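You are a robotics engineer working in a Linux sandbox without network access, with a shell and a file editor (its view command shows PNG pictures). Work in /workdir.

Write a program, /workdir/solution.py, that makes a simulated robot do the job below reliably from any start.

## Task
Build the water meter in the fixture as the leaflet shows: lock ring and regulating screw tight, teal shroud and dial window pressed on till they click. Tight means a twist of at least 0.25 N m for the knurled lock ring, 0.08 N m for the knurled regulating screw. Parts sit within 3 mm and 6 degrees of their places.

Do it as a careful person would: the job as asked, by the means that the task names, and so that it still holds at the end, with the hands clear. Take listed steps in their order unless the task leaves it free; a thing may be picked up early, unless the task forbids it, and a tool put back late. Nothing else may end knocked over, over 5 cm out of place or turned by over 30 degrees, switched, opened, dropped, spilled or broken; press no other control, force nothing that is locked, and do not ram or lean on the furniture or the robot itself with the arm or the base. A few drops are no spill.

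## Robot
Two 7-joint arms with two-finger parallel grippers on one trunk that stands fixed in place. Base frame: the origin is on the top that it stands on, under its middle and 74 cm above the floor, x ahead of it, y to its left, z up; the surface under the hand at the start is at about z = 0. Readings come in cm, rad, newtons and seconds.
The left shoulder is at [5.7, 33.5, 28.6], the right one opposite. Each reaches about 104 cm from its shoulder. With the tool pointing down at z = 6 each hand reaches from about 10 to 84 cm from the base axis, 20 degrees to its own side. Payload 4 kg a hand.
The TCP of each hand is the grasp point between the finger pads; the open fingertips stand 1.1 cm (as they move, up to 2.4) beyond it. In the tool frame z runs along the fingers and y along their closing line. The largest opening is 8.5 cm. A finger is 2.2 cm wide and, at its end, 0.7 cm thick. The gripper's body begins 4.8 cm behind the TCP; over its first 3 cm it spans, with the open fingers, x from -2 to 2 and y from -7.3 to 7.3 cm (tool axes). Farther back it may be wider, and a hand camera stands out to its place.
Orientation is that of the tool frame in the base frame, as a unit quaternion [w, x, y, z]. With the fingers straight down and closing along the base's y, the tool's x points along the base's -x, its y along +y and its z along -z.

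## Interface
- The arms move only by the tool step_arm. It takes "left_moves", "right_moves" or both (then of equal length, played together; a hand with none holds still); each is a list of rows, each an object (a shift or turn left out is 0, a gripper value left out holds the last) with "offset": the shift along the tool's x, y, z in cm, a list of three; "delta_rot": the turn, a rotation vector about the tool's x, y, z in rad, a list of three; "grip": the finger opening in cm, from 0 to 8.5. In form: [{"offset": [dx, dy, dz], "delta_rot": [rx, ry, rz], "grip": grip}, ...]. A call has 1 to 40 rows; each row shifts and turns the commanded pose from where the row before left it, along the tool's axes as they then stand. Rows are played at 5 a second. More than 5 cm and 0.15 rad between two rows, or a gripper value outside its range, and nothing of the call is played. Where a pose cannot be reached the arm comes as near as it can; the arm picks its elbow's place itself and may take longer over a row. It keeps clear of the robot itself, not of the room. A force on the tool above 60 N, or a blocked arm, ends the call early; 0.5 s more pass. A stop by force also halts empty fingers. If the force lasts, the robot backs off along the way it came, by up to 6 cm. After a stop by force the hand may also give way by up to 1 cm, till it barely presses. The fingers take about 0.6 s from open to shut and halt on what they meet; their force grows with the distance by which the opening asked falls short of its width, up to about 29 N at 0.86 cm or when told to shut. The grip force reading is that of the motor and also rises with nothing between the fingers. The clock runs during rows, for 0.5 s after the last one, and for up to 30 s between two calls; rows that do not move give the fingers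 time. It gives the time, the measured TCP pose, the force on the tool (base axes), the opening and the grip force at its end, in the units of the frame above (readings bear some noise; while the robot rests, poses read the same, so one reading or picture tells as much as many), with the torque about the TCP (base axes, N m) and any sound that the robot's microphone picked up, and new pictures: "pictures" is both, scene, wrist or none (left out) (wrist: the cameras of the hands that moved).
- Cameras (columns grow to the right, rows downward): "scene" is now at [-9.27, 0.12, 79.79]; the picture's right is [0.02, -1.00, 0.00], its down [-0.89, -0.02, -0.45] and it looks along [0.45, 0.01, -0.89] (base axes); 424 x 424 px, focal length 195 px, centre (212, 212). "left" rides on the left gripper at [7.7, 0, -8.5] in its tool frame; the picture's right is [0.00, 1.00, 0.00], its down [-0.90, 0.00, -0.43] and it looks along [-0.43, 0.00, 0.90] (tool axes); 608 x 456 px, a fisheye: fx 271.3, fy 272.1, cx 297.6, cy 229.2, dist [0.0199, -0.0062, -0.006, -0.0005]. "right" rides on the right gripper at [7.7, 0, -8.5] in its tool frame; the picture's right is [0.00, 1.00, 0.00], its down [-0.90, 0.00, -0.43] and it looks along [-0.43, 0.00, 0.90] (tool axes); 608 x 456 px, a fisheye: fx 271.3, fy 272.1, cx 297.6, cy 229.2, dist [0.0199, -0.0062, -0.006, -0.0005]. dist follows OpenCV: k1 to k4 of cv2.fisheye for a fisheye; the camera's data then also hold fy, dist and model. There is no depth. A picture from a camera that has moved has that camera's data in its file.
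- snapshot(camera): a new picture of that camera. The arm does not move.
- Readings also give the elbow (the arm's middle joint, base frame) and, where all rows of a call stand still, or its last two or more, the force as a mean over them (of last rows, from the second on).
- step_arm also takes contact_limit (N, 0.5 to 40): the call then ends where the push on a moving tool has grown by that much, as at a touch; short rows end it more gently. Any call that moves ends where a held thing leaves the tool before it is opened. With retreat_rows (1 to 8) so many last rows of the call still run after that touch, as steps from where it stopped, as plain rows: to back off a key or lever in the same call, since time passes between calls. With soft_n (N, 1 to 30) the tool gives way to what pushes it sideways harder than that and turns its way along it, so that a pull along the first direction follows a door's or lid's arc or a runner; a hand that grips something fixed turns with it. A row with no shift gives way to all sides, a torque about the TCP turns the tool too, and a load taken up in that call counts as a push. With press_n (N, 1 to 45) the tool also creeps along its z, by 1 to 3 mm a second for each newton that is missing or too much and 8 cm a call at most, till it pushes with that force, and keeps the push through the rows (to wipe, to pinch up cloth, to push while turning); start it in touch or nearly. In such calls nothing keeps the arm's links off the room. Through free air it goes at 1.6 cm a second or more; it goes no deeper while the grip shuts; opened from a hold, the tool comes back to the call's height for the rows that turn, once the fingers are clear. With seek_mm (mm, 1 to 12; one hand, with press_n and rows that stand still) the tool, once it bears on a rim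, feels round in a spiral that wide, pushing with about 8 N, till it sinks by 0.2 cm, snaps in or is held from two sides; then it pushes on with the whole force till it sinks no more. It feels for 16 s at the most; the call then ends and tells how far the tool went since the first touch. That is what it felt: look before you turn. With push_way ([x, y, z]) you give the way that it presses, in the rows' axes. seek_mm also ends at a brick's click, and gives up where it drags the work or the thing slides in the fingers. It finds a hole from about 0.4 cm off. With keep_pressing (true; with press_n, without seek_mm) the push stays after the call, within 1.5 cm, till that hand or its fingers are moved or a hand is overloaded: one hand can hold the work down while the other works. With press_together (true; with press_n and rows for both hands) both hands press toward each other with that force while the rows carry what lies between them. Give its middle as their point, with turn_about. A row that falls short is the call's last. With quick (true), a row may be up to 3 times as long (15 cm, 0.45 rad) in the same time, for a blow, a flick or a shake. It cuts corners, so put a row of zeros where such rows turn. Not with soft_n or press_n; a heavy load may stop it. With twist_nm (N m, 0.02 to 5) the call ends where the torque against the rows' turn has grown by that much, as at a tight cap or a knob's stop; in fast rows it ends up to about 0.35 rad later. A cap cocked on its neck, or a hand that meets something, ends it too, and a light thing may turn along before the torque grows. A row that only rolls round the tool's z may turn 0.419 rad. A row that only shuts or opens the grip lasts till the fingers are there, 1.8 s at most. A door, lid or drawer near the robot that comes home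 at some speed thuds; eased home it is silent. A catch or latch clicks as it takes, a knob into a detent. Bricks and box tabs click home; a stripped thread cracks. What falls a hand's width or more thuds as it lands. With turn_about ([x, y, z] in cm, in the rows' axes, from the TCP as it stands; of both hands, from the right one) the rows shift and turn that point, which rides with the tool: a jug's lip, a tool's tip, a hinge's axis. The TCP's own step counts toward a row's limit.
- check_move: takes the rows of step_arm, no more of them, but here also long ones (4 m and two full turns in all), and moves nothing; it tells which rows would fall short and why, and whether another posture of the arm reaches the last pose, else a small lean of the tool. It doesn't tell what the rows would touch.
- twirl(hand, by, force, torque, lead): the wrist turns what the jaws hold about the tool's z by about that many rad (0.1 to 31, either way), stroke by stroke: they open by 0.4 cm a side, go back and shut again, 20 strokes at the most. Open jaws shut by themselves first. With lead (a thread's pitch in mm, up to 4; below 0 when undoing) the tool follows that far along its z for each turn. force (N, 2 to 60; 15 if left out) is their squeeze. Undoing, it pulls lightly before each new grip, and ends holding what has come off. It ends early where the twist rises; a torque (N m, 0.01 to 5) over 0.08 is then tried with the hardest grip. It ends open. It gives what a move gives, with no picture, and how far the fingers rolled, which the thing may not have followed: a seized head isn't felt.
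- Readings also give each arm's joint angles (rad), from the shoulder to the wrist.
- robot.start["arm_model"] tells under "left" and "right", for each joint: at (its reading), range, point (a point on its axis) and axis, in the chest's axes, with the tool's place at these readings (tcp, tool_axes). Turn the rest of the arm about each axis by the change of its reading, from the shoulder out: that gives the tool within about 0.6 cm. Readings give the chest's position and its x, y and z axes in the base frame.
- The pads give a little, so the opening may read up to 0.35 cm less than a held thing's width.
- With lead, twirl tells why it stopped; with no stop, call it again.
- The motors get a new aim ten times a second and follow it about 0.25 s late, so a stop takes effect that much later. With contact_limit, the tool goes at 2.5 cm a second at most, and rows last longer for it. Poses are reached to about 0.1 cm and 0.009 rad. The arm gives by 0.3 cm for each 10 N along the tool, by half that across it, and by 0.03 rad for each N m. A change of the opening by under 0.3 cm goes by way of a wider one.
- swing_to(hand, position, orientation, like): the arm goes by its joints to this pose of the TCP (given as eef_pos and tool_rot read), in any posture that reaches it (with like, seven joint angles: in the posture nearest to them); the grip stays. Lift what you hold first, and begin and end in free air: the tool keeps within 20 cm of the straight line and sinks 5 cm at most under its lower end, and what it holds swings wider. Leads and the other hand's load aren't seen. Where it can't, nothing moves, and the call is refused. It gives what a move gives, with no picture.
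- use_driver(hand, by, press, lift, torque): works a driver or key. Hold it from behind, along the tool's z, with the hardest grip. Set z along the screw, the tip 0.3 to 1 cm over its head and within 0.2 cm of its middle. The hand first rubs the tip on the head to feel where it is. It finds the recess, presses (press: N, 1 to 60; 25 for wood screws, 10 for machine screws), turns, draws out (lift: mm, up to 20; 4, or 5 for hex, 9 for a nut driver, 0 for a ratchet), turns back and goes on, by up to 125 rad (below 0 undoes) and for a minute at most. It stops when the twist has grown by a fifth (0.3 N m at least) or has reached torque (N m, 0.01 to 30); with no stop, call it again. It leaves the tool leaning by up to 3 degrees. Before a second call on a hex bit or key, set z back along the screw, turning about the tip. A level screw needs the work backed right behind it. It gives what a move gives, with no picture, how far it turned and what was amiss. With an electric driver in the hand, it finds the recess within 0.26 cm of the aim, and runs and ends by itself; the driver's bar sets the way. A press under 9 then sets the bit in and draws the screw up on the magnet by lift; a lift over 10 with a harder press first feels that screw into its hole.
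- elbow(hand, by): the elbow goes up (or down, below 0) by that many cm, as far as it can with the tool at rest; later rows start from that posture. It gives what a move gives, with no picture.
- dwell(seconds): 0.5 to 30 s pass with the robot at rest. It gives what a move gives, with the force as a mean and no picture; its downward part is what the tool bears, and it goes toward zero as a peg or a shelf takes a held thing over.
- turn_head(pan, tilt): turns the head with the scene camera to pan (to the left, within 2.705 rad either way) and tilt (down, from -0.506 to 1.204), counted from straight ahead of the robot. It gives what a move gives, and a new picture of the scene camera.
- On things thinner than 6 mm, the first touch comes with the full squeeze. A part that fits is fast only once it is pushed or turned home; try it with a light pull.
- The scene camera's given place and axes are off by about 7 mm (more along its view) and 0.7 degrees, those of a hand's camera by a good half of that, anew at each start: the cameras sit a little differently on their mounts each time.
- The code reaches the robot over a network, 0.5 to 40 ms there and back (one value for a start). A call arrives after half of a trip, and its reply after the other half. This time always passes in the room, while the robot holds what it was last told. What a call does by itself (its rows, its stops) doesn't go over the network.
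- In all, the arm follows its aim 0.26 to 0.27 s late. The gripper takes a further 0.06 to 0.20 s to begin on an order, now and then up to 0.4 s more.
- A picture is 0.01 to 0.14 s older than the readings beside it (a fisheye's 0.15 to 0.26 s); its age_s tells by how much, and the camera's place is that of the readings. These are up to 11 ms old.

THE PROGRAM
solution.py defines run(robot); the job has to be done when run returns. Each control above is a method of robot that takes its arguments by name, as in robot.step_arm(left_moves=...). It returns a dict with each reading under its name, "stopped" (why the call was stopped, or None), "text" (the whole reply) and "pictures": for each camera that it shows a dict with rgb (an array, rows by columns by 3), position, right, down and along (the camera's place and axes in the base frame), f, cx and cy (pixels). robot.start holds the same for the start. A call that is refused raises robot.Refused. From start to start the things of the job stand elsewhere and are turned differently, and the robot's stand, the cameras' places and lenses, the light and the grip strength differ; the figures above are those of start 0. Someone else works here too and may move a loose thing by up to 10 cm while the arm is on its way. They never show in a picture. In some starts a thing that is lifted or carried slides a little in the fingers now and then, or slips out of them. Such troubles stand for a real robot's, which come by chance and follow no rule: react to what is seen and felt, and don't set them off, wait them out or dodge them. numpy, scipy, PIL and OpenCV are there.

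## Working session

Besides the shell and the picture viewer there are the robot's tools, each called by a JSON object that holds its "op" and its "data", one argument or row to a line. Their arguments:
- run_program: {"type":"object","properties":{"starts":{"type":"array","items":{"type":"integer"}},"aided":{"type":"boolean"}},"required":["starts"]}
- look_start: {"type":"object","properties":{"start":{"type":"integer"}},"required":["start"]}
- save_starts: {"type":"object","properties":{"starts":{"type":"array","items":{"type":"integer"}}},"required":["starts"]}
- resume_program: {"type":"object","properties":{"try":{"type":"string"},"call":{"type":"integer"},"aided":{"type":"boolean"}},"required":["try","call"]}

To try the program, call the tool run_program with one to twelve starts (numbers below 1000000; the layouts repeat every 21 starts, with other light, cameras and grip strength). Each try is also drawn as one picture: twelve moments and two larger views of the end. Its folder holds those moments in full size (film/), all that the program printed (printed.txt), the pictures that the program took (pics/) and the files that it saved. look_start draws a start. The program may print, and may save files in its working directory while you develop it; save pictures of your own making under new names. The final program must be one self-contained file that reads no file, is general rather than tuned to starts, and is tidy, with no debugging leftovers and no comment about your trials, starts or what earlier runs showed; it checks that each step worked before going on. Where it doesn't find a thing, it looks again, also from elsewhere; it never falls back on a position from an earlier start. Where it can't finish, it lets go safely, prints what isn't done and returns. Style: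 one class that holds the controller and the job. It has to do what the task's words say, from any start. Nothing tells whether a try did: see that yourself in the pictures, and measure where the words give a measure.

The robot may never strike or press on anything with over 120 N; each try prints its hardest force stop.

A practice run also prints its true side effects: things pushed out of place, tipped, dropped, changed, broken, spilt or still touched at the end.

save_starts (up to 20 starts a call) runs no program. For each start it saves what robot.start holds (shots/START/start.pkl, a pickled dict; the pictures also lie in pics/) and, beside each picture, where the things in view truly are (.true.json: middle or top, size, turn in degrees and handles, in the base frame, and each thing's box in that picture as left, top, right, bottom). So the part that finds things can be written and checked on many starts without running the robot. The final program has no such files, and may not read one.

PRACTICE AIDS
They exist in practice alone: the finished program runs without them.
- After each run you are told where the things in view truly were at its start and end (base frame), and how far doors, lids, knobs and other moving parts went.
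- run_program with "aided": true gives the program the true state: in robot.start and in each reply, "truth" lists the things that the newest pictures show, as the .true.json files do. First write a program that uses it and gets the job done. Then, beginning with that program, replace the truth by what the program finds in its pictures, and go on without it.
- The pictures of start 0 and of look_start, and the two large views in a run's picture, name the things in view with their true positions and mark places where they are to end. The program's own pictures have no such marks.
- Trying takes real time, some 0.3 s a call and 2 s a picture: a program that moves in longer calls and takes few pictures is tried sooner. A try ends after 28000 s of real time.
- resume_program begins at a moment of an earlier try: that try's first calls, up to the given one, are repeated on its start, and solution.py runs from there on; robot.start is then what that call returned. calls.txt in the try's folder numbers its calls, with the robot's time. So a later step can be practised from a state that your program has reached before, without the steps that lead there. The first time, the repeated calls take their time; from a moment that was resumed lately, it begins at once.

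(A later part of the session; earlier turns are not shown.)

```bash
cd /workdir; sed -n 1230,1600p dev/core.py; cat dev/dbg.py dev/full.py dev/x3.py dev/ed.py dev/off.py dev/show.sh
```

```text
            for spread in (1.0, 1.35, 0.7):
                self.survey(spread)
                if name in self.loose:
                    return
            raise Trouble(f"the {name} was not found")

    # ------------------------------------------------------------------ taking and setting down

    def approach(self, name):
        """Hovers over a part, following it if it has been moved; returns the pose for the grasp."""
        for _ in range(5):
            place, axes = self.loose[name]
            if name == "seal":
                views = self.look_from_two_sides(place + 1.5 * UP)
            else:
                grasp = self.reach(self.grasps(name), HOVER)
                views = [self.look(self.active)]
            if not self.spot(views, name, place, 13):
                self.seek(name, place)
                continue
            found, turn = self.loose[name][0], self.loose[name][1] @ axes.T
            if np.linalg.norm(found - place) > 0.8 or np.linalg.norm(rotvec(turn)) > 0.2:
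                continue
            if name == "seal":
                self.find_rail(views, found)
                return self.reach(self.grasps(name), HOVER)
            if name == "register":
                self.loose[name] = found, self.dial_axes(views, found)
            return found + turn @ (grasp[0] - place), turn @ grasp[1]
        raise Trouble(f"the {name} did not stay in one place")

    def pick(self, name):
        """Takes a part, measures how it sits between the fingers and lifts it."""
        part, (place, axes) = PARTS[name], self.approach(name)
        hand, pose = self.active, self.loose[name]
        self.grip(hand, part.width + (0.8 if name == "seal" else 1.2))
        stopped = self.move(hand, (place + 0.5 * UP, axes), stride=0.5, contact_limit=5)
        if not stopped:
            self.trim(hand, (place + 0.5 * UP, axes))
            stopped = self.move(hand, (place, axes), stride=0.1, contact_limit=3)
        if not stopped:
            self.trim(hand, (place, axes))
        if self.pose(hand)[0][2] - place[2] > 0.25:
            raise Trouble(f"the fingers met something on their way down to the {name}")
        self.grip(hand, part.width - 0.5 if name == "seal" else 0)
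        self.log("gripped", name, self.width(hand), self.now[hand + "_grasp_force"], self.pose(hand)[0] - place)
        if not -0.42 < self.width(hand) - part.width < 0.25:
            raise Trouble(f"the fingers did not get the {name}")
        (found, _), share = self.fit_round([self.look(hand)], name, scattered(*pose, 0.15), SLIDING)
        tool = self.pose(hand)
        self.hold = Record(name=name, place=tool[1].T @ (found - tool[0]), axes=axes.T @ pose[1], share=share, slide=0)
        self.log("held", name, self.hold.place, share, found - pose[0])
        del self.loose[name]
        self.go(hand, (place + 2 * UP, axes), stride=0.5)

    def holding(self):
        return self.hold is not None and abs(self.width(self.active) - PARTS[self.hold.name].width) < 0.42

    def check_hold(self):
        """Looks whether the part has slid down between the fingers, and allows for it."""
        view, hold = self.look(self.active), self.hold
        before = self.held()
        guesses = [(before[0] - slide * UP, before[1]) for slide in (0, 0.25, 0.5, 0.75, 1.0)]
        (place, _), share = self.fit_round([view], hold.name, guesses, (0, 0, 0.4, 0, 0, 0))
        slide = before[0][2] - place[2]
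        self.log("hold", hold.name, slide, share, hold.share, self.width(self.active))
        if share < 0.5 * hold.share:
            raise Trouble(f"the {hold.name} has shifted between the fingers")
        if slide > 0.2:
            hold.place, hold.slide = hold.place - slide * view.tool[1][2], hold.slide + slide
        if hold.name == "register":
            hold.axes = view.tool[1].T @ self.dial_axes([view], self.held()[0])

    def carry(self, place, yaw):
        goal = self.carried(place, yaw)
        self.travel(self.active, goal, below=self.pose(self.active)[0][2] - self.held()[0][2] + 0.3, stride=3)

    def release(self):
        """Eases off, opens just enough and rises straight up."""
        hand, (place, axes), self.hold = self.active, self.aim[self.active], None
        self.move(hand, (place + 0.06 * UP, axes))
        self.grip(hand, self.width(hand) + 0.5)
        self.move(hand, (place + 3.5 * UP, axes), stride=0.7)
        self.grip(hand, 8.5)

    def put_down(self):
        """Stands the held part on a bare piece of the mat, where it can be taken from straight above."""
        name, hand, bench = self.hold.name, self.active, self.bench
        size = (8.5 if name == "body" else PARTS[name].radius) + 1.5
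        disc = cv2.getStructuringElement(cv2.MORPH_ELLIPSE, (2 * int(size / bench.pitch) + 1,) * 2)
        bare = cv2.erode(((bench.mat > 0.3) * bench.seen).astype(np.uint8), disc, borderValue=0)
        start, found = self.held(), []
        for place in bench.points[::12, ::12][bare[::12, ::12] > 0]:
            u, v, _ = (place - self.fixture[0]) @ self.fixture[1]
            gap = min([np.linalg.norm(place - other[0]) - PARTS[each].radius for each, other in self.loose.items()] + [99])
            if abs(u) > 30 or abs(v) > 18 or gap < size + 1:
                continue
            upright = min(self.effort(each, (place + 4 * UP, pointing_down(yaw))) for each in HANDS for yaw in (0, 2, 4))
            for turn in np.radians((0, -30, 30, -60, 60, -100, 100)):
                yaw = yaw_of(start[1]) + turn
                cost = self.effort(hand, self.carried(place, yaw)) + 2 * upright + abs(turn) / 4
                found.append((cost + np.linalg.norm(place - start[0]) / 15, place, yaw))
        for cost, place, yaw in sorted(found, key=lambda each: each[0]):
            if cost < np.inf and self.clearance(self.carried(place, yaw), PARTS[name].width + 1.2) > 1.0:
                self.carry(place + 4 * UP, yaw)
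                self.move(hand, self.carried(place + 1.2 * UP, yaw), stride=0.5, contact_limit=3)
                self.move(hand, self.carried(place - 0.3 * UP, yaw), stride=0.1, contact_limit=3)
                self.log("put down", name, place, self.held()[0])
                if self.held()[0][2] < 0.9:
                    self.loose[name] = place, spin(yaw * UP)
                    return self.release()
        raise Trouble(f"there is no room to put the {name} down")

    # ------------------------------------------------------------------ building

    def placing_yaw(self, place):
        """How the held part is to be turned in the meter: the body and the dial as the fixture is,
        the screw with the fingers clear of the meter, the others as suits the arm."""
        name, along, found = self.hold.name, yaw_of(self.fixture[1]), []
        turns = {"body": [0], "screw": np.array([0, np.pi]) - yaw_of(self.hold.axes.T)}.get(name, np.radians(np.arange(-180, 180, 10)))
        for turn in turns:
            sweep = {"lock": 1.2, "screw": SCREW_STROKE / 2}.get(name, 0)
            cost = max(self.effort(self.active, self.carried(place + rise * UP, along + turn + side * sweep))
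                       for rise, side in ((0, -1), (0, 1), (4, 0)))
            found.append((cost + 4 * abs(turn) * (name == "register"), along + turn))
        if min(found)[0] == np.inf:
            raise Trouble(f"the arm cannot bring the {name} to the meter this way")
        return min(found)[1]

    def insert(self, middle):
        """Lowers the held part into the meter, a little to one side or another if it catches.

        The window is let go just short of its catch: once fast, it would pry the shroud loose."""
        name, hand = self.hold.name, self.active
        part = PARTS[name]
        yaw = self.placing_yaw(middle + part.stop * UP)
        self.carry(middle + (max(part.entry, 4.6) + 1.5) * UP, yaw)
        for nudge in NUDGES:
            self.check_hold()
            above = self.carried(middle + (*nudge, max(part.entry, part.stop) + 0.35), yaw)
            lowest = part.stop + 0.08 if name == "window" else part.stop - 0.45 - self.hold.slide
            stopped = self.move(hand, above, stride=0.3, contact_limit=4)
            if not stopped:
                self.trim(hand, above)
                stopped = self.move(hand, self.carried(middle + (*nudge, lowest), yaw), stride=0.1,
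                                    contact_limit=8 if name in ("body", "shroud") else 3)
            place = self.held()[0]
            self.log("lowered", name, place - middle - part.stop * UP, self.now[hand + "_force"], self.width(hand))
            if not self.holding():
                raise Trouble(f"the {name} slipped out of the fingers")
            if not stopped or place[2] < part.stop + (0.45 if name == "seal" else np.clip(0.6 * (part.entry - part.stop), 0.2, 0.35)):
                return
            self.go(hand, self.carried(middle + (max(part.entry, part.stop) + 1.0) * UP, yaw), stride=0.3)
        raise Trouble(f"the {name} does not go in")

    def tighten(self, name):
        """Screws the held part in till its twist has risen well above what the leaflet asks."""
        hand, (place, axes), self.hold = self.active, self.aim[self.active], None
        level = PARTS[name].seat + PARTS[name].tip + 0.15 + tip_reach(PARTS[name].width)
        self.move(hand, (place + 0.04 * UP, axes))
        for stroke in range(5 if name == "lock" else 45):
            if name == "lock":
                stopped = self.call("twirl", hand=hand, by=12, force=20, torque=0.35, lead=1.5)
            else:
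                if stroke == 0:
                    self.grip(hand, PARTS[name].width + 0.8)
                back = np.r_[place[:2], level], spin(SCREW_STROKE / 2 * UP) @ axes
                self.go(hand, back)
                self.trim(hand, back)
                stopped = self.call("twirl", hand=hand, by=SCREW_STROKE, force=25, torque=0.13, lead=1.0)
            self.aim[hand] = self.pose(hand)
            self.log("twirl", name, stroke, self.aim[hand][0] - place, stopped or "going")
            if stopped:
                break
        self.move(hand, (self.aim[hand][0] + 4 * UP, self.aim[hand][1]), stride=1)
        self.grip(hand, 8.5)
        if "torque asked" not in (stopped or ""):
            raise Trouble(f"the {name} did not get tight ({stopped or 'it keeps turning'})")

    def press(self, name, force, across=None):
        """Pushes on a part's rim with both fingertips, set across a direction; returns how proud it then stands."""
        part, hand = PARTS[name], self.active
        inner, outer, top = *part.rings[-1][:2], part.height
        opening = np.clip(inner + outer - 0.7, 0, 3.5 if part.seat < 3.5 else 8.5)
        yaws = np.radians(np.arange(0, 360, 30)) if across is None else across + np.array([-0.5, 0.5]) * np.pi
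        poses = [(self.meter + (part.seat + top + tip_reach(opening)) * UP, pointing_down(yaw)) for yaw in yaws]
        place, axes = min(poses, key=lambda pose: self.effort(hand, pose))
        above = place + (self.tower + 2 - part.seat - top) * UP, axes
        self.grip(hand, opening)
        self.travel(hand, above)
        self.trim(hand, above)
        self.move(hand, (place + max(-0.6, 3.7 - part.seat - top) * UP, axes), stride=0.08, contact_limit=force)
        proud = self.pose(hand)[0][2] - place[2]
        self.go(hand, above, stride=0.4)
        self.grip(hand, 8.5)
        self.log("pressed", name, proud, self.heard)
        return proud

    def click_on(self, name):
        """Presses till the catch has been heard to take, and has not popped loose again during the last press."""
        for force in (10, 10, 15, 22):
            before = len(self.heard)
            if self.press(name, force) < 0.2 and {"snap", "click"} & set(self.heard) and "pop" not in self.heard[before:]:
                return
        raise Trouble(f"the {name} did not click on")

    def refasten(self):
        """A pop tells that a catch has let go. The shroud's takes only when the shroud itself is pushed down."""
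        hand, shroud = self.active, PARTS["shroud"]
        place = self.meter + (shroud.seat + shroud.tip + tip_reach(shroud.width)) * UP
        axes = min((pointing_down(yaw) for yaw in np.radians(np.arange(0, 360, 30))), key=lambda axes: self.effort(hand, (place, axes)))
        for _ in range(4):
            if "pop" not in self.heard:
                return
            self.grip(hand, shroud.width + 1.2)
            self.travel(hand, (place + HOVER * UP, axes))
            self.go(hand, (place, axes), stride=0.4)
            self.trim(hand, (place, axes))
            self.grip(hand, 0)
            self.heard = []
            self.play(hand, [{"offset": [0, 0, 0.07]}] * 5 + [{}, {}, {"grip": shroud.width + 1.2}])
            self.aim[hand] = self.pose(hand)
            self.go(hand, (place + HOVER * UP, axes), stride=0.7)
            self.log("refastened", self.heard)
            self.press("window", 10)
        raise Trouble("the shroud or the window keeps popping loose")

    def inspect(self, name):
        """The pose of a part in the meter, or None if it is not there. Keeps track of the meter's middle."""
        part = PARTS[name]
        if name == "screw":
            views, around = self.look_at_boss(), []
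        else:
            views = self.look_from_two_sides(self.meter + self.tower * UP, [self.active])
            host = [each for each in ("body", "lock", "shroud") if each in self.built + [name]][-1]
            (middle, _), share = self.fit_round(views, host, scattered(self.seat(host), np.eye(3), 0.15), SLIDING)
            self.log("host", host, middle - self.fixture[0], share)
            if share > 0.5:
                self.meter = middle * (1, 1, 0)
            around = [(inner, outer, low + PARTS[each].seat - part.seat, high + PARTS[each].seat - part.seat)
                      for each in self.built for inner, outer, low, high in PARTS[each].rings]
        seat = self.seat(name)
        pose, share = self.fit_round(views, name, scattered(seat, np.eye(3), 0.1), (0.1, 0.1, 0.1, 0.01, 0.01, 0), around)
        self.log("inspect", name, pose[0] - seat, np.degrees(tilt_of(pose[1])), share, self.colour_share(views, name, pose))
        if name != "seal":
            guesses = [(seat + rise * UP, np.eye(3)) for rise in (0.4, 0.9, 1.6)]
            guesses += [(seat + tilt * part.radius * UP, spin(tilt * np.cross(UP, way)))
                        for tilt in (0.15, 0.4) for way, _ in scattered(np.zeros(3), None, 1)[1:]]
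            caught = self.fit_round(views, name, guesses, (0.3, 0.3, 0.4, 0.15, 0.15, 0), around)
            self.log("   or", caught[0][0] - seat, np.degrees(tilt_of(caught[0][1])), caught[1], self.colour_share(views, name, caught[0]))
            if share < (0.65 if name == "screw" else 0.8) * caught[1]:
                pose, share = caught
        return pose if share > 0.5 and self.colour_share(views, name, pose) > 0.25 else None

    def seat(self, name):
        boss = self.meter + self.fixture[1] @ BOSS_PLACE if self.boss is None else self.boss
< truncated lines 257-268 >
...in THREADED:
                self.press(name, 9, np.arctan2(pose[1][1, 2], pose[1][0, 2]) + turn)
        raise Trouble(f"the {name} does not sit right")

    def look_at_boss(self):
        """Two pictures from beyond the boss, where the meter doesn't hide it."""
        target, views = self.boss + 5.4 * UP, []
        for side in (-1, 1):
            wanted = yaw_of(self.fixture[1]) + 0.7 * side
            choices = [(cost + 4 * abs(wrap(yaw_of(pose[1]) - wanted)), hand, pose)
                       for cost, hand, pose in self.viewpoints(target, 19, 0.38)]
            self.reach(sorted(choices, key=lambda each: each[0]))
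            views.append(self.look(self.active))
        return views

    def find_boss(self):
        for _ in range(2):
            self.boss = self.meter + self.fixture[1] @ BOSS_PLACE
            place, share = self.fit_boss(self.look_at_boss(), self.boss + PARTS["body"].seat * UP)
            self.log("boss", place - self.boss, share)
            if share > 0.4 and np.linalg.norm((place - self.boss)[:2]) < 0.6:
                self.boss = place * (1, 1, 0)
                return
        raise Trouble("the boss for the screw was not found")

    def let_go(self):
        """After a mishap: a part still held goes back on the mat, and the hand rises clear."""
        hand = self.active
        if self.holding():
            try:
                self.put_down()
            except Trouble as trouble:
                print(trouble)
        self.hold = None
        self.grip(hand, self.width(hand) + 0.8)
        self.move(hand, (self.aim[hand][0] + HOVER * UP, self.aim[hand][1]), stride=1)
        self.grip(hand, 8.5)

    def bring(self, name):
        """Takes a part into the meter; False after a mishap on the way."""
        try:
            self.pick(name)
            while self.hold.axes[2, 2] > -0.999:
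                self.put_down()
                self.pick(name)
            self.insert(self.seat(name) * (1, 1, 0))
            return True
        except Trouble as trouble:
            print(f"Trying again: {trouble}.")
            self.let_go()
            return False

    def install(self, name):
        """One step of the leaflet, begun anew if the part slips or won't go in."""
        self.heard = []
        if name == "screw":
            self.find_boss()
        for _ in range(8):
            if name not in self.loose:
                self.seek(name, self.pose(self.active)[0])
            if self.bring(name):
                self.tighten(name) if name in THREADED else self.release()
            elif name in self.loose or np.linalg.norm((self.pose(self.active)[0] - self.seat(name))[:2]) > 6:
                continue
            elif name in THREADED or self.inspect(name) is None:
                continue
            self.tower = max(self.tower, PARTS[name].seat + PARTS[name].height)
            if name in SNAPPED:
                self.click_on(name)
            if name in ("window", "screw"):
                self.refasten()
            if self.settle(name):
                return
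        raise Trouble(f"the {name} could not be put in")

    def build(self):
        self.find_bench()
        for hand in ("right", "left"):
            self.measure_fixture(hand)
        self.meter = self.fixture[0]
        self.survey()
        for name in PARTS:
            self.install(name)
            self.built.append(name)

    def work(self):
        """Does the job, or as much of it as can be done, and takes the hands clear."""
        try:
            self.build()
            print("The meter is built.")
        except Trouble as trouble:
            print(f"Stopped: {trouble}. Not built in: {', '.join(name for name in PARTS if name not in self.built) or 'none'}.")
        try:
            if self.active:
                self.let_go()
                self.park(self.active)
        except Trouble as trouble:
            print(f"While withdrawing: {trouble}.")


import pickle, glob, builtins, traceback
np.set_printoptions(precision=2, suppress=True, linewidth=220)
KEY = dict(body='meter body', strainer='strainer', chamber='measuring chamber', impeller='impeller', cover='chamber cover', seal='seal ring', plate='sealing plate', shield='shield ring', lock='lock ring', register='register', shroud='shroud', window='window', screw='screw', leaflet='leaflet')
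def note(*a, **k):
    with open('log.txt', 'a') as f: builtins.print(*a, file=f, **k)
def print(*a, **k):
    note('PRINT', *a); builtins.print(*[str(x)[:110] for x in a])
class Proxy:
    def __init__(self, robot): self._r = robot; self.calls = 0; self.truth = {}; self.start = robot.start; self.Refused = robot.Refused; self.absorb(robot.start)
    def absorb(self, r):
        for t in r.get('truth') or []:
            for k, v in KEY.items():
                if v in t['name']: self.truth[k] = t
    def __getattr__(self, name):
        f = getattr(self._r, name)
        def call(**k):
            self.calls += 1; r = f(**k); self.absorb(r)
            extra = [l for l in r['text'].split('\n') if l and 'joints allow' not in l and not l.startswith(('time', 'left_', 'right_', 'chest', 'head', 'stopped', 'every row', 'stops so far', 'hardest', 'fingers rolled', 'strokes'))]
            if extra and name != 'snapshot': note('   >>', self.calls, name, extra)
            return r
        return call
class Dbg(MeterBuilder):
    count = 0
    def __init__(self, robot):
        super().__init__(Proxy(robot))
    @property
    def truth(self): return self.robot.truth
    def log(self, *words):
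        note(f"[{self.now['time']:.0f} #{self.robot.calls}]", *[(round(float(w), 3) if isinstance(w, (float, np.floating)) else w[:70] if isinstance(w, str) and w.startswith('stopped') else w) for w in words])
    tag = ''
    def look(self, camera):
        import sys
        v = super().look(camera); self.count += 1
        f = sys._getframe(1); why = f.f_code.co_name
        if why == 'look_from_two_sides': why = f.f_back.f_code.co_name
        d = dict(vars(v)); d['rgb'] = cv2.imencode('.jpg', d['rgb'].astype(np.uint8), [cv2.IMWRITE_JPEG_QUALITY, 98, cv2.IMWRITE_JPEG_SAMPLING_FACTOR, cv2.IMWRITE_JPEG_SAMPLING_FACTOR_444])[1]
        state = {k: v for k, v in vars(self).items() if k not in ('robot', 'now', 'bench')}
        pickle.dump(dict(view=d, mount=self.mount, truth=dict(self.truth), fixture=self.fixture, leaflet=self.leaflet, state=state), open(f'v{self.count:03d}_{self.tag}_{why}.pkl', 'wb'))
        return v
    def install(self, name):
        self.tag = name; self.checkpoint(name)
        super().install(name)
        t = self.truth.get(name)
        if t: note('TRUTH', name, np.array(t['centre'][:2]) - self.fixture[0][:2], t['foot_top_z'], t['tilt'], t['yaw'])
    def let_go(self):
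        name = self.hold.name if self.hold and not self.holding() else None; at = self.pose(self.active)[0]; held = self.held()[0] if name else None
        super().let_go()
        if name:
            r = self.robot._r.start.get('truth')
            if r:
                self.robot.snapshot(camera='scene'); self.robot.snapshot(camera=self.active); t = self.truth[name]
                note('DROPPED', name, 'from', held, 'rel meter', held - self.meter, 'to', t['centre'], t['foot_top_z'], 'tilt', t['tilt'])
    def checkpoint(self, tag):
        d = {k: v for k, v in vars(self).items() if k not in ('robot', 'now')}
        if self.bench is not None and getattr(Dbg, 'saved', None) is not self.bench:
            Dbg.saved = self.bench; pickle.dump(Record(pitch=self.bench.pitch, points=self.bench.points.astype(np.float32), mat=self.bench.mat.astype(np.float16), seen=self.bench.seen.astype(np.uint8)), open('bench.pkl', 'wb'))
        d['bench'] = None
        pickle.dump((d, self.robot.calls, self.robot.truth, {k: v for k, v in self.robot.start.items() if k != 'pictures'}), open(f'state_{tag}.pkl', 'wb'))
        note('CHECKPOINT', tag, self.robot.calls)
    def restore(self, run, tag):
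        d, self.robot.calls, self.robot.truth, self.robot.start = pickle.load(open(glob.glob(f'/workdir/runs/{run}*/state_{tag}.pkl')[0], 'rb'))
        vars(self).update(d); self.bench = pickle.load(open(glob.glob(f'/workdir/runs/{run}*/bench.pkl')[0], 'rb'))
    def restore_view(self, run, number, calls):
        self.restore(run, 'body'); d = pickle.load(open(glob.glob(f'/workdir/runs/{run}*/v{number:03d}_*.pkl')[0], 'rb'))
        vars(self).update(d['state']); self.robot.truth = d['truth']; self.robot.calls = calls; self.aim = {h: self.pose(h) for h in HANDS}
    def tell(self, *names):
        self.robot.snapshot(camera=self.active)
        for name in names:
            t = self.truth[name]; print('TRUTH', name, np.array(t['centre'][:2]) - self.fixture[0][:2], t['foot_top_z'], t['tilt'], t['yaw'])
def run(robot):
    import time
    b = Dbg(robot); t0 = time.time()
    try: b.work()
    except Exception as e:
        note(traceback.format_exc()); print('FAILED', repr(e))
    print('built', len(b.built), 'time', b.now['time'], 'real', round(time.time() - t0), 'cpu', round(time.process_time()))
def toss(b, name, rng, low=0.25):
    hand = b.active; part = PARTS[name]
    place = (b.meter + b.fixture[1] @ BOSS_PLACE if name == 'screw' else b.meter) + (max(part.entry, 4.6) + 1.5) * UP
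    yaw = b.placing_yaw(place) if b.hold.axes[2, 2] < -0.999 else yaw_of(b.held()[1])
    rows = b.rows(b.aim[hand], b.route(hand, b.carried(place, yaw), b.pose(hand)[0][2] - b.held()[0][2] + 0.3), 3)
    k = min(int(len(rows) * rng.uniform(low, 1.05)), len(rows) - 1); rows[k]['grip'] = min(b.width(hand) + 1.5, 8.5)
    b.play(hand, rows[:k + 5][:40]); b.aim[hand] = b.pose(hand)
    return k / len(rows)
def run(robot):
    b = Dbg(robot); rng = np.random.default_rng(int(abs(robot.start['left_eef_pos'][0] * 1000) + robot.start['pictures']['scene']['rgb'].sum()))
    b.find_bench()
    for hand in ('right', 'left'): b.measure_fixture(hand)
    b.meter = b.fixture[0]; b.survey()
    names = list(PARTS)[1:]; rng.shuffle(names); names = ['impeller', 'screw'] + [n for n in names if n not in ('impeller', 'screw')]
    if rng.random() < 0.35: names = ['body'] + names
    else:
        for n in ('body', 'strainer', 'chamber')[:rng.choice([1, 3])]: b.install(n); b.built.append(n)
    for name in [n for n in names if n not in b.built][:8]:
        b.tag = name
        try:
            start = b.loose[name][0]; b.pick(name); f = toss(b, name, rng, 0.35); stop = b.pose(b.active)[0]; b.hold = None; MeterBuilder.let_go(b)
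            b.trail = (start, stop); b.tag = name + '_fallen'
            b.reach(b.viewpoints((start + 2 * stop) / 3 * (1, 1, 0), 32)); b.look(b.active); t = b.truth[name]; c = np.array(t['centre'])
            choices = b.viewpoints(c + rng.normal(0, .5, 3), 20 + 6 * (name == 'body'), 0.4); eyes = []
            for k in range(3):
                pose = b.reach(sorted([(cost + sum(max(12 - np.linalg.norm(p[0] + p[1] @ CAMERA_IN_TOOL - e), 0) for e in eyes), h, p) for cost, h, p in choices if not eyes or h == b.active], key=lambda x: x[0]))
                eyes.append(pose[0] + pose[1] @ CAMERA_IN_TOOL); b.look(b.active)
            t = b.truth[name]; c = np.array(t['centre'])
            note('FELL', name, round(f, 2), ((c - b.fixture[0]) @ b.fixture[1]).round(1), 'tilt', t['tilt'])
            b.loose[name] = c - PARTS[name].height / 2 * UP, spin(np.radians(t['yaw']) * UP)
            if np.linalg.norm((c - b.meter)[:2]) < 5: b.tower = max(b.tower, t['foot_top_z'][1])
        except Exception as e:
            note(traceback.format_exc()); b.hold = None
            try: MeterBuilder.let_go(b)
            except Trouble: break
class Ed:
    def __init__(self, path='/workdir/dev/core.py'): self.path = path; self.s = open(path).read()
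    def rep(self, a, b):
        assert self.s.count(a) == 1, (self.s.count(a), a); self.s = self.s.replace(a, b)
    def between(self, a, b, new):
        i = self.s.index(a); j = self.s.index(b, i + 1) if b else len(self.s); self.s = self.s[:i] + new + self.s[j:]
    def method(self, name, new):
        import re
        m = re.search(r'(    @staticmethod\n)?    def %s\(' % name, self.s); i = m.start()
        n = re.compile(r'\n\n(    @staticmethod|    def |    # ---|\ndef )').search(self.s, m.end())
        self.s = self.s[:i] + new.strip('\n') + (self.s[n.start():] if n else '\n')
    def save(self): open(self.path, 'w').write(self.s)
import sys, pickle, glob, numpy as np, cv2
sys.path.insert(0, '/workdir/dev')
from core import *
np.set_printoptions(precision=3, suppress=True, linewidth=200)
def load(run, *pats):
    out = []
    for p in pats:
        for f in sorted(glob.glob(f'/workdir/runs/{run}*/v*{p}*.pkl')):
            d = pickle.load(open(f, 'rb')); v = Record(**d['view']); v.rgb = (v.rgb if v.rgb.ndim == 3 else cv2.imdecode(v.rgb, 1)).astype(np.float32); v.state = d.get("state"); v.truth = d['truth']; v.file = f; v.mount = d['mount']; out.append(v)
    return out
def builder(view):
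    b = MeterBuilder.__new__(MeterBuilder); b.mount = view.mount; vars(b).update(view.state or {}); b.loose = dict(b.loose); b.stands = {dict(seal='rail', screw='holder').get(k, k): (v[0] if k in ('seal', 'screw') else v) for k, v in b.stands.items()}; return b
def rectify(b, v, origin, A, w, h, res):
    u, w_ = np.meshgrid((np.arange(int(w*res))+.5)/res - w/2, (np.arange(int(h*res))+.5)/res - h/2)
    P = origin + u[..., None]*A[:, 0] - w_[..., None]*A[:, 1]
    uv = b.project(v, P).astype(np.float32)
    return np.clip(cv2.remap(v.rgb, uv[..., 0], uv[..., 1], cv2.INTER_CUBIC), 0, 255).astype(np.uint8)
def grid(ims, n, out):
    ims = list(ims)
    while len(ims) % n: ims.append(np.zeros_like(ims[0]))
    cv2.imwrite(out, np.vstack([np.hstack(ims[i:i+n]) for i in range(0, len(ims), n)])[..., ::-1])
def zoom(b, v, centre, half, size=480, points=None):
    c = b.project(v, centre); k = size / 2 / half
    M = np.array([[k, 0, size / 2 - k * c[0]], [0, k, size / 2 - k * c[1]]])
    im = np.clip(cv2.warpAffine(v.rgb, M, (size, size), flags=cv2.INTER_CUBIC), 0, 255).astype(np.uint8)
    if points is not None:
        for q in b.project(v, points): cv2.circle(im, tuple(np.round((M @ [*q, 1]) * 4).astype(int)), 5, (255, 0, 255), -1, cv2.LINE_AA, 2)
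    cv2.putText(im, v.file.split('/')[-1][:-4], (5, 20), 0, .6, (255, 255, 0), 2)
    return im

def cases():
    for Rn in sorted(glob.glob('/workdir/runs/036_*')):
        run = Rn.split('/')[-1]; vs = load(run, '_fallen_run')
        for i in range(0, len(vs) - 3, 4):
            name = vs[i].file.split('_')[-3]; b = builder(vs[i]); b.loose.pop(name, None)
            yield run[-2:], name, b, vs[i:i + 4], vs[i + 3].truth[name]
# usage: show.sh run-prefix [grep pattern] [width]
for R in /workdir/runs/$1*; do echo "=== $(basename $R)"; grep -v " move \| trim \|stock" $R/log.txt | grep -E "${2:-.}" | sed 's/  */ /g; s/\[ /[/g; s/ \]/]/g' | cut -c1-${3:-170}; done
```

```bash
cd /workdir; grep -n "def seat" -A 18 dev/core.py; cat dev/u6.py dev/u7.py dev/u8.py dev/x2.py; ls runs | tail -40 | tr '\n' ' '; df -h /workdir | tail -1
```

```text
1484:    def seat(self, name):
1485-        boss = self.meter + self.fixture[1] @ BOSS_PLACE if self.boss is None else self.boss
1486-        return (boss if name == "screw" else self.meter) + PARTS[name].seat * UP
1487-
1488-    def settle(self, name):
1489-        """Whether a part is in the meter; one that has caught on an edge gets a light push."""
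1490-        for turn in (0, 0.5, -0.5, None):
1491-            pose = self.inspect(name)
1492-            if pose is None:
1493-                return False
1494-            shift, tilt = pose[0] - self.seat(name), tilt_of(pose[1])
1495-            if np.linalg.norm(shift) < 0.3 and (shift[2] < 0.17 and tilt < 0.2 if name == "seal" else tilt < 0.1):
1496-                return True
1497-            if turn is not None and name not in THREADED:
1498-                self.press(name, 9, np.arctan2(pose[1][1, 2], pose[1][0, 2]) + turn)
1499-        raise Trouble(f"the {name} does not sit right")
1500-
1501-    def look_at_boss(self):
1502-        """Two pictures from beyond the boss, where the meter doesn't hide it."""
from off import *
import time
rng=np.random.default_rng(0); out={}
def rec(b,views,name,near,t,key):
    t0=time.time(); f=b.recognise(views,name,near); c=np.array(t['centre'])
    out[key]=(t,[dict(vars(x),err=np.linalg.norm(x.pose[0]+PARTS[name].height/2*x.pose[1][:,2]-c),tilt=np.degrees(tilt_of(x.pose[1]))) for x in b.fits],b.colour_share(views,name,f.pose),time.time()-t0)
if sys.argv[2]=='fall':
  for k,(run,name,b,vs,t) in enumerate(cases()):
    if k%2!=int(sys.argv[1]): continue
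    near=np.array(t['centre'])+rng.normal(0,.5,3); near[2]=max(near[2],1)
    rec(b,vs[1:],name,near,t,('fall',run,name))
if sys.argv[2]=='seat':
  for run in ['035_start45','035_start46','035_start50','035_start53','035_start56','035_start57'][int(sys.argv[1])::2]:
    for name in PARTS:
        vs=load(run,name+'_inspect') or load(run,name+'_look_at_boss')
        vs=vs[-2:]; b=builder(vs[-1]); b.loose.pop(name,None)
        rec(b,vs,name,b.seat(name)+PARTS[name].height/2*UP,vs[-1].truth[name],('seat',run[-2:],name))
pickle.dump(out,open(f'/tmp/u6_{sys.argv[2]}{sys.argv[1]}.pkl','wb'))
if sys.argv[2]=='neg':
  # the part is absent: look for the next part in the views of the last one
  names=list(PARTS)
  for run in ['035_start45','035_start46','035_start50','035_start53','035_start56','035_start57'][int(sys.argv[1])::2]:
    for prev,name in zip(names,names[1:]):
        vs=load(run,prev+'_inspect')[-2:] if name!='screw' else load(run,'screw_look_at_boss')[:2]
        b=builder(vs[-1]); b.loose.pop(name,None); b.built=names[:names.index(name)]
        rec(b,vs,name,b.seat(name)+PARTS[name].height/2*UP,vs[-1].truth[name],('neg',run[-2:],name))
  pickle.dump(out,open(f'/tmp/u6_{sys.argv[2]}{sys.argv[1]}.pkl','wb'))
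import pickle,numpy as np,glob,sys
A={}
for f in glob.glob('/tmp/u6_%s*.pkl'%sys.argv[1]): A.update(pickle.load(open(f,'rb')))
def s(x): return 'm %.0f sh %.2f n %d look %.2f gap %.2f err %.2f tilt %.0f%s'%(x['merit'],x['share'],x['count'],x['look'],x['gap'],x['err'],x['tilt'],'*' if x['likelihood']>1.5 else '')
for k,(t,fits,col,dt) in sorted(A.items(),key=lambda k:k[0][2]):
    best=max(fits,key=lambda x:x['merit']); tt=t['tilt']
    if k[2] in('seal','shield','strainer'): tt=min(tt,180-tt)
    good=lambda x:abs(x['tilt']-tt)<(3 if tt==0 else 8) and x['err']<0.35
    other=[x for x in fits if good(x)!=good(best)]; o=max(other,key=lambda x:x['merit']) if other else None
    if not good(best) or o and o['merit']>0.75*best['merit'] or best['share']<0.6 or len(sys.argv)>2:
        print(*k[1:],t['tilt'],'OK ' if good(best) else 'BAD',s(best),'col %.2f'%col,'|',s(o) if o else '','%.0fs'%dt)
print(len(A),np.mean([v[3] for v in A.values()]))
import pickle,numpy as np,glob,collections
R=collections.defaultdict(lambda:collections.defaultdict(list))
for f in glob.glob('/tmp/u6_*.pkl'):
    for k,(t,fits,col,dt) in pickle.load(open(f,'rb')).items():
        b=max(fits,key=lambda x:x['merit']); R[k[2]][k[0]].append((b['share'],b['look'],col,b['gap'],b['merit'],b['likelihood']))
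for n in R:
    print(n)
    for kind in ('fall','seat'):
        if R[n][kind]: r=np.array(R[n][kind]); print('   ',kind,'min share %.2f look %.2f col %.2f |gap|max %.2f merit %.0f'%(*r[:,:3].min(0),abs(r[:,3]).max(),r[:,4].min()))
    print('    neg',*['[%.2f %.2f %.2f %.1f %.0f%s]'%(*x[:5],'*'*int(x[5]>1.5)) for x in R[n]['neg']])
def run(robot):
    b = Dbg(robot); b.restore('031_start44', 'screw'); b.aim = {h: b.pose(h) for h in HANDS}; hand = b.active; b.heard = []
    part = PARTS['shroud']
    R = min((pointing_down(y) for y in np.radians(np.arange(0, 360, 30))), key=lambda R: b.effort(hand, (b.meter + 11 * UP, R)))
    P = b.meter + (part.seat + part.tip + tip_reach(part.width)) * UP
    def tell(): b.tell('window', 'shroud')
    b.grip(hand, 7.2); b.travel(hand, (P + 4 * UP, R)); b.trim(hand, (P + 4 * UP, R)); b.move(hand, (P, R), stride=0.3); b.trim(hand, (P, R))
    b.grip(hand, 0); print(b.width(hand))
    for k in range(8):
        b.play(hand, [{'offset': [0, 0, 0.08]}, {}, {}]); print('down', round(b.pose(hand)[0][2] - P[2], 2), b.now[hand + '_force'], b.heard)
    tell()
    b.play(hand, [{'offset': [0, 0, -0.1]}] * 12 + [{}, {}]); print('up', round(b.pose(hand)[0][2] - P[2], 2), b.now[hand + '_force'], b.heard); tell()
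    for k in range(10):
        b.play(hand, [{'offset': [0, 0, 0.1]}, {}, {}]); print('down', round(b.pose(hand)[0][2] - P[2], 2), b.now[hand + '_force'], b.heard)
    tell()
025_start24 025_start28 025_start30 025_start31 025_start33 025_start37 025_start39 026_start0 027_start0 028_start0 029_start21 030_start43 030_start55 031_start44 031_start47 031_start51 031_start60 032_start44 033_start44 034_start44 035_start22 035_start45 035_start46 035_start48 035_start49 035_start50 035_start52 035_start53 035_start54 035_start56 035_start57 035_start58 036_start22 036_start44 036_start46 036_start48 036_start51 036_start55 036_start56 036_start57 /dev/vda        252G  3.5G   78G   5% /
```

```bash
cd /workdir; cat layouts.txt | head -60; grep -h FELL runs/036_*/log.txt | awk '{print}' | head -80
```

```text
== 0 [47.51, 26.36, 34.8] [48.56, -24.44, 30.32] [0.0, -0.01, 28.57] [0.017, 1.1] [0.0, 0.0, 1.0, 0.001] [0.001, 0.0, 1.0, 0.0]
    brass meter body [22.0, 31.8, 1.8] [17.0, 6.1, 3.6] -113.0 [0.0, 3.6]
    blue strainer ring [35.0, 18.9, 0.9] [4.4, 4.4, 1.8] -53.0 [0.0, 1.8]
    black measuring chamber [34.9, 26.6, 0.9] [3.8, 3.8, 1.8] -83.0 [0.0, 1.8]
    white impeller [35.3, 34.0, 1.4] [3.0, 2.7, 2.8] -101.0 [0.0, 2.8]
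    orange chamber cover [42.7, 17.8, 0.7] [3.8, 3.8, 1.4] -93.0 [0.0, 1.5]
    red seal ring [41.9, 33.7, 1.0] [5.2, 5.2, 0.3] -99.0 [0.8, 1.1]
    brass sealing plate [19.2, -11.2, 0.7] [5.2, 5.2, 1.3] -78.0 [0.0, 1.3]
    steel shield ring [22.2, -22.2, 0.5] [4.1, 4.1, 1.0] -79.0 [0.0, 1.0]
    dial register [37.7, -4.0, 1.6] [5.1, 5.1, 3.2] -96.0 [0.0, 3.2]
    knurled lock ring [33.4, -31.2, 1.1] [6.0, 6.0, 2.1] -78.0 [0.0, 2.1]
    teal shroud [30.9, -12.1, 1.4] [6.0, 6.0, 2.8] -93.0 [0.0, 2.8]
    white dial window [49.2, -12.0, 0.7] [5.8, 5.8, 1.3] -64.0 [0.0, 1.3]
    knurled regulating screw [42.0, -24.0, 1.8] [1.7, 1.7, 1.7] -90.0 [0.9, 2.6]
    leaflet [57.7, 18.2, 13.3] [42.0, 19.3, 26.5] -91.0 [0.0, 26.5]
== 1 [49.08, 23.36, 30.84] [43.04, -16.2, 29.01] [0.0, -0.01, 28.58] [0.093, 1.201] [0.0, -0.001, 1.0, 0.0] [0.0, 0.0, 1.0, 0.0]
    brass meter body [19.3, 30.9, 1.8] [17.0, 6.1, 3.6] -68.0 [0.0, 3.6]
    blue strainer ring [36.6, 19.6, 0.9] [4.4, 4.4, 1.8] -113.0 [0.0, 1.8]
    black measuring chamber [30.0, 26.1, 0.9] [3.8, 3.8, 1.8] -100.0 [0.0, 1.8]
    white impeller [35.9, 28.3, 1.4] [3.0, 2.7, 2.8] -100.0 [0.0, 2.8]
    orange chamber cover [43.5, 24.1, 0.7] [3.8, 3.8, 1.4] -66.0 [0.0, 1.5]
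    red seal ring [42.5, 34.5, 1.0] [5.2, 5.2, 0.3] -111.0 [0.8, 1.1]
    brass sealing plate [25.2, -11.9, 0.7] [5.2, 5.2, 1.3] -68.0 [0.0, 1.3]
    steel shield ring [16.4, -20.5, 0.5] [4.1, 4.1, 1.0] -81.0 [0.0, 1.0]
    dial register [37.2, -4.1, 1.6] [5.1, 5.1, 3.2] -116.0 [0.0, 3.2]
    knurled lock ring [30.4, -32.3, 1.1] [6.0, 6.0, 2.1] -57.0 [0.0, 2.1]
    teal shroud [25.1, -21.0, 1.4] [6.0, 6.0, 2.8] -81.0 [0.0, 2.8]
    white dial window [43.1, -16.5, 0.7] [5.8, 5.8, 1.3] -90.0 [0.0, 1.3]
    knurled regulating screw [42.0, -24.0, 1.8] [1.7, 1.7, 1.7] -90.0 [0.9, 2.6]
    leaflet [58.5, -3.3, 13.3] [42.0, 19.3, 26.5] -93.0 [0.0, 26.5]
== 2 [44.34, 12.18, 27.71] [47.22, -26.92, 24.67] [-0.0, -0.0, 28.59] [-0.072, 1.201] [0.0, 0.0, 1.0, 0.0] [0.0, 0.0, 1.0, 0.0]
    brass meter body [19.3, 25.0, 1.8] [17.0, 6.1, 3.6] -103.0 [0.0, 3.6]
    blue strainer ring [28.3, 14.6, 0.9] [4.4, 4.4, 1.8] -87.0 [0.0, 1.8]
    black measuring chamber [29.7, 22.1, 0.9] [3.8, 3.8, 1.8] -94.0 [0.0, 1.8]
    white impeller [28.8, 30.9, 1.4] [3.0, 2.7, 2.8] -69.0 [0.0, 2.8]
    orange chamber cover [35.1, 10.7, 0.7] [3.8, 3.8, 1.4] -76.0 [0.0, 1.5]
    red seal ring [38.8, 28.9, 0.8] [5.2, 5.2, 0.3] -90.0 [0.0, 1.7]
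    brass sealing plate [12.6, -11.6, 0.7] [5.2, 5.2, 1.3] -115.0 [0.0, 1.3]
    steel shield ring [19.6, -21.7, 0.5] [4.1, 4.1, 1.0] -82.0 [0.0, 1.0]
    dial register [34.1, -6.6, 1.6] [5.1, 5.1, 3.2] -126.0 [0.0, 3.2]
    knurled lock ring [8.1, -20.9, 1.1] [6.0, 6.0, 2.1] -97.0 [0.0, 2.1]
    teal shroud [25.2, -29.2, 1.4] [6.0, 6.0, 2.8] -94.0 [0.0, 2.8]
    white dial window [28.4, -16.1, 0.7] [5.8, 5.8, 1.3] -63.0 [0.0, 1.3]
    knurled regulating screw [37.0, -29.0, 1.8] [1.7, 1.7, 1.7] -90.0 [0.9, 2.6]
    leaflet [52.0, 2.9, 13.3] [42.0, 19.3, 26.5] -90.0 [0.0, 26.5]
== 3 [43.22, 15.66, 30.67] [44.13, -12.9, 30.18] [0.0, 0.02, 28.56] [0.126, 1.157] [0.0, -0.001, 1.0, 0.0] [0.0, 0.0, 1.0, 0.0]
    brass meter body [21.9, 27.8, 1.8] [17.0, 6.1, 3.6] -58.0 [0.0, 3.6]
    blue strainer ring [45.4, 8.3, 0.9] [4.4, 4.4, 1.8] -74.0 [0.0, 1.8]
    black measuring chamber [33.5, 26.8, 0.9] [3.8, 3.8, 1.8] -95.0 [0.0, 1.8]
    white impeller [45.6, 27.7, 1.4] [3.0, 2.7, 2.8] -111.0 [0.0, 2.8]
    orange chamber cover [43.8, 19.4, 0.7] [3.8, 3.8, 1.4] -67.0 [0.0, 1.5]
    red seal ring [41.3, 38.0, 0.6] [5.2, 5.2, 0.3] -86.0 [-0.2, 1.4]
    brass sealing plate [15.1, -1.9, 0.7] [5.2, 5.2, 1.3] -99.0 [0.0, 1.3]
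    steel shield ring [16.0, -19.4, 0.5] [4.1, 4.1, 1.0] -83.0 [0.0, 1.0]
    dial register [36.6, -5.1, 1.6] [5.1, 5.1, 3.2] -93.0 [0.0, 3.2]
    knurled lock ring [25.2, -31.5, 1.1] [6.0, 6.0, 2.1] -54.0 [0.0, 2.1]
    teal shroud [31.9, -19.7, 1.4] [6.0, 6.0, 2.8] -51.0 [0.0, 2.8]
    white dial window [44.4, -5.8, 0.7] [5.8, 5.8, 1.3] -103.0 [0.0, 1.3]
    knurled regulating screw [42.0, -24.0, 1.8] [1.7, 1.7, 1.7] -90.0 [0.9, 2.6]
    leaflet [61.1, 1.3, 13.3] [42.0, 19.3, 26.5] -93.0 [0.0, 26.5]
FELL impeller 0.77 [ 0.6 19.9  1.4] tilt 0
FELL screw 0.81 [-0.8  0.5  2.6] tilt 44
FELL lock 0.94 [ 0.  -0.   5.5] tilt 0
FELL shroud 0.57 [16.  -1.6  1.6] tilt 4
FELL cover 0.31 [-13.7  11.4   0.7] tilt 0
FELL window 0.93 [-0.1 -0.   7.1] tilt 5
FELL register 0.9 [ 0.7 -0.3  9.2] tilt 5
FELL impeller 0.8 [-6.9 17.8  1. ] tilt 117
FELL screw 0.88 [-1.3 12.   0.9] tilt 180
FELL plate 0.89 [0.  0.1 4.6] tilt 15
FELL shield 0.33 [15.6 -3.   0.5] tilt 0
FELL cover 0.9 [ 0.3 -0.1  5.9] tilt 15
FELL seal 0.52 [-11.7   6.3   0.2] tilt 0
FELL register 0.9 [ -2.2 -14.9   1.6] tilt 180
FELL shroud 0.33 [22.  -0.8  1.4] tilt 0
FELL body 0.85 [-0.4  5.   3.3] tilt 22
FELL impeller 0.38 [-16.3  14.8   1. ] tilt 117
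FELL screw 0.62 [ 4.5 10.1  0.9] tilt 180
FELL plate 0.78 [-1.5 -6.1  0.7] tilt 180
FELL shroud 0.85 [-3.4 -3.1  2.6] tilt 176
FELL shield 0.55 [10.4 -8.7  0.5] tilt 0
FELL chamber 0.38 [-16.5   5.5   0.9] tilt 0
FELL register 0.55 [7.4 1.9 2.6] tilt 0
FELL impeller 0.67 [-16.4   2.1   1.4] tilt 0
FELL screw 0.81 [0.6 0.1 2.7] tilt 68
FELL register 0.89 [-0.1 -0.1  5. ] tilt 5
FELL shield 0.45 [13.7 -7.   2. ] tilt 90
FELL window 0.93 [-0.5 -1.4  7.2] tilt 5
FELL seal 0.94 [-3.2 -2.6  3.2] tilt 57
FELL lock 0.47 [15.2  0.9  1.3] tilt 7
FELL plate 0.38 [11.4 -2.3  1.2] tilt 13
FELL impeller 0.6 [-12.9   6.6   1.4] tilt 0
FELL screw 0.94 [-6.1 -0.1  5. ] tilt 0
FELL seal 0.64 [-8.7  3.5  1. ] tilt 8
FELL cover 0.78 [-0.3  0.3  3.9] tilt 15
FELL shroud 0.62 [10.   7.3  1.9] tilt 10
FELL plate 0.55 [ 4.8 -6.   1.3] tilt 15
FELL lock 0.53 [16.3 -0.   1.1] tilt 0
FELL shield 0.92 [-0.  -0.4  4.1] tilt 9
FELL body 0.38 [-14.8  -8.7   1.8] tilt 0
FELL impeller 0.54 [-7.6  0.5  2.1] tilt 121
FELL screw 0.69 [2.2 4.  1.9] tilt 90
FELL lock 0.87 [-3.2 -2.6  2.1] tilt 180
FELL window 0.89 [ 0.1 -0.2  2.8] tilt 34
FELL strainer 0.44 [-0.7  7.6  0.9] tilt 180
FELL shield 0.77 [ 5.2 -3.1  2.7] tilt 39
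FELL register 0.91 [ 2.2 10.6  1.6] tilt 180
FELL impeller 0.4 [-20.2   4.9   1.4] tilt 0
FELL screw 0.88 [1.3 8.6 0.9] tilt 180
FELL plate 0.55 [ 5.7 -7.2  0.7] tilt 0
FELL cover 0.45 [-8.   8.7  0.7] tilt 0
FELL seal 0.7 [-7.6  4.1  1. ] tilt 20
FELL window 0.36 [9.8 8.8 0.7] tilt 0
FELL lock 0.53 [20.2 -7.8  1.1] tilt 180
FELL register 0.56 [-23.2  18.4   2.5] tilt 90
FELL impeller 0.46 [-13.2   4.2   1.4] tilt 0
FELL screw 0.56 [5.6 7.2 0.9] tilt 180
FELL register 0.36 [13.4 13.9  1.6] tilt 180
FELL plate 0.91 [-0.1  0.   4.6] tilt 15
FELL shield 0.82 [-0.1  0.   4.2] tilt 0
FELL seal 0.5 [-16.3   6.7   0.2] tilt 0
FELL cover 0.56 [-1.8  5.7  1.3] tilt 25
FELL shroud 0.62 [9.5 0.5 3. ] tilt 40
```

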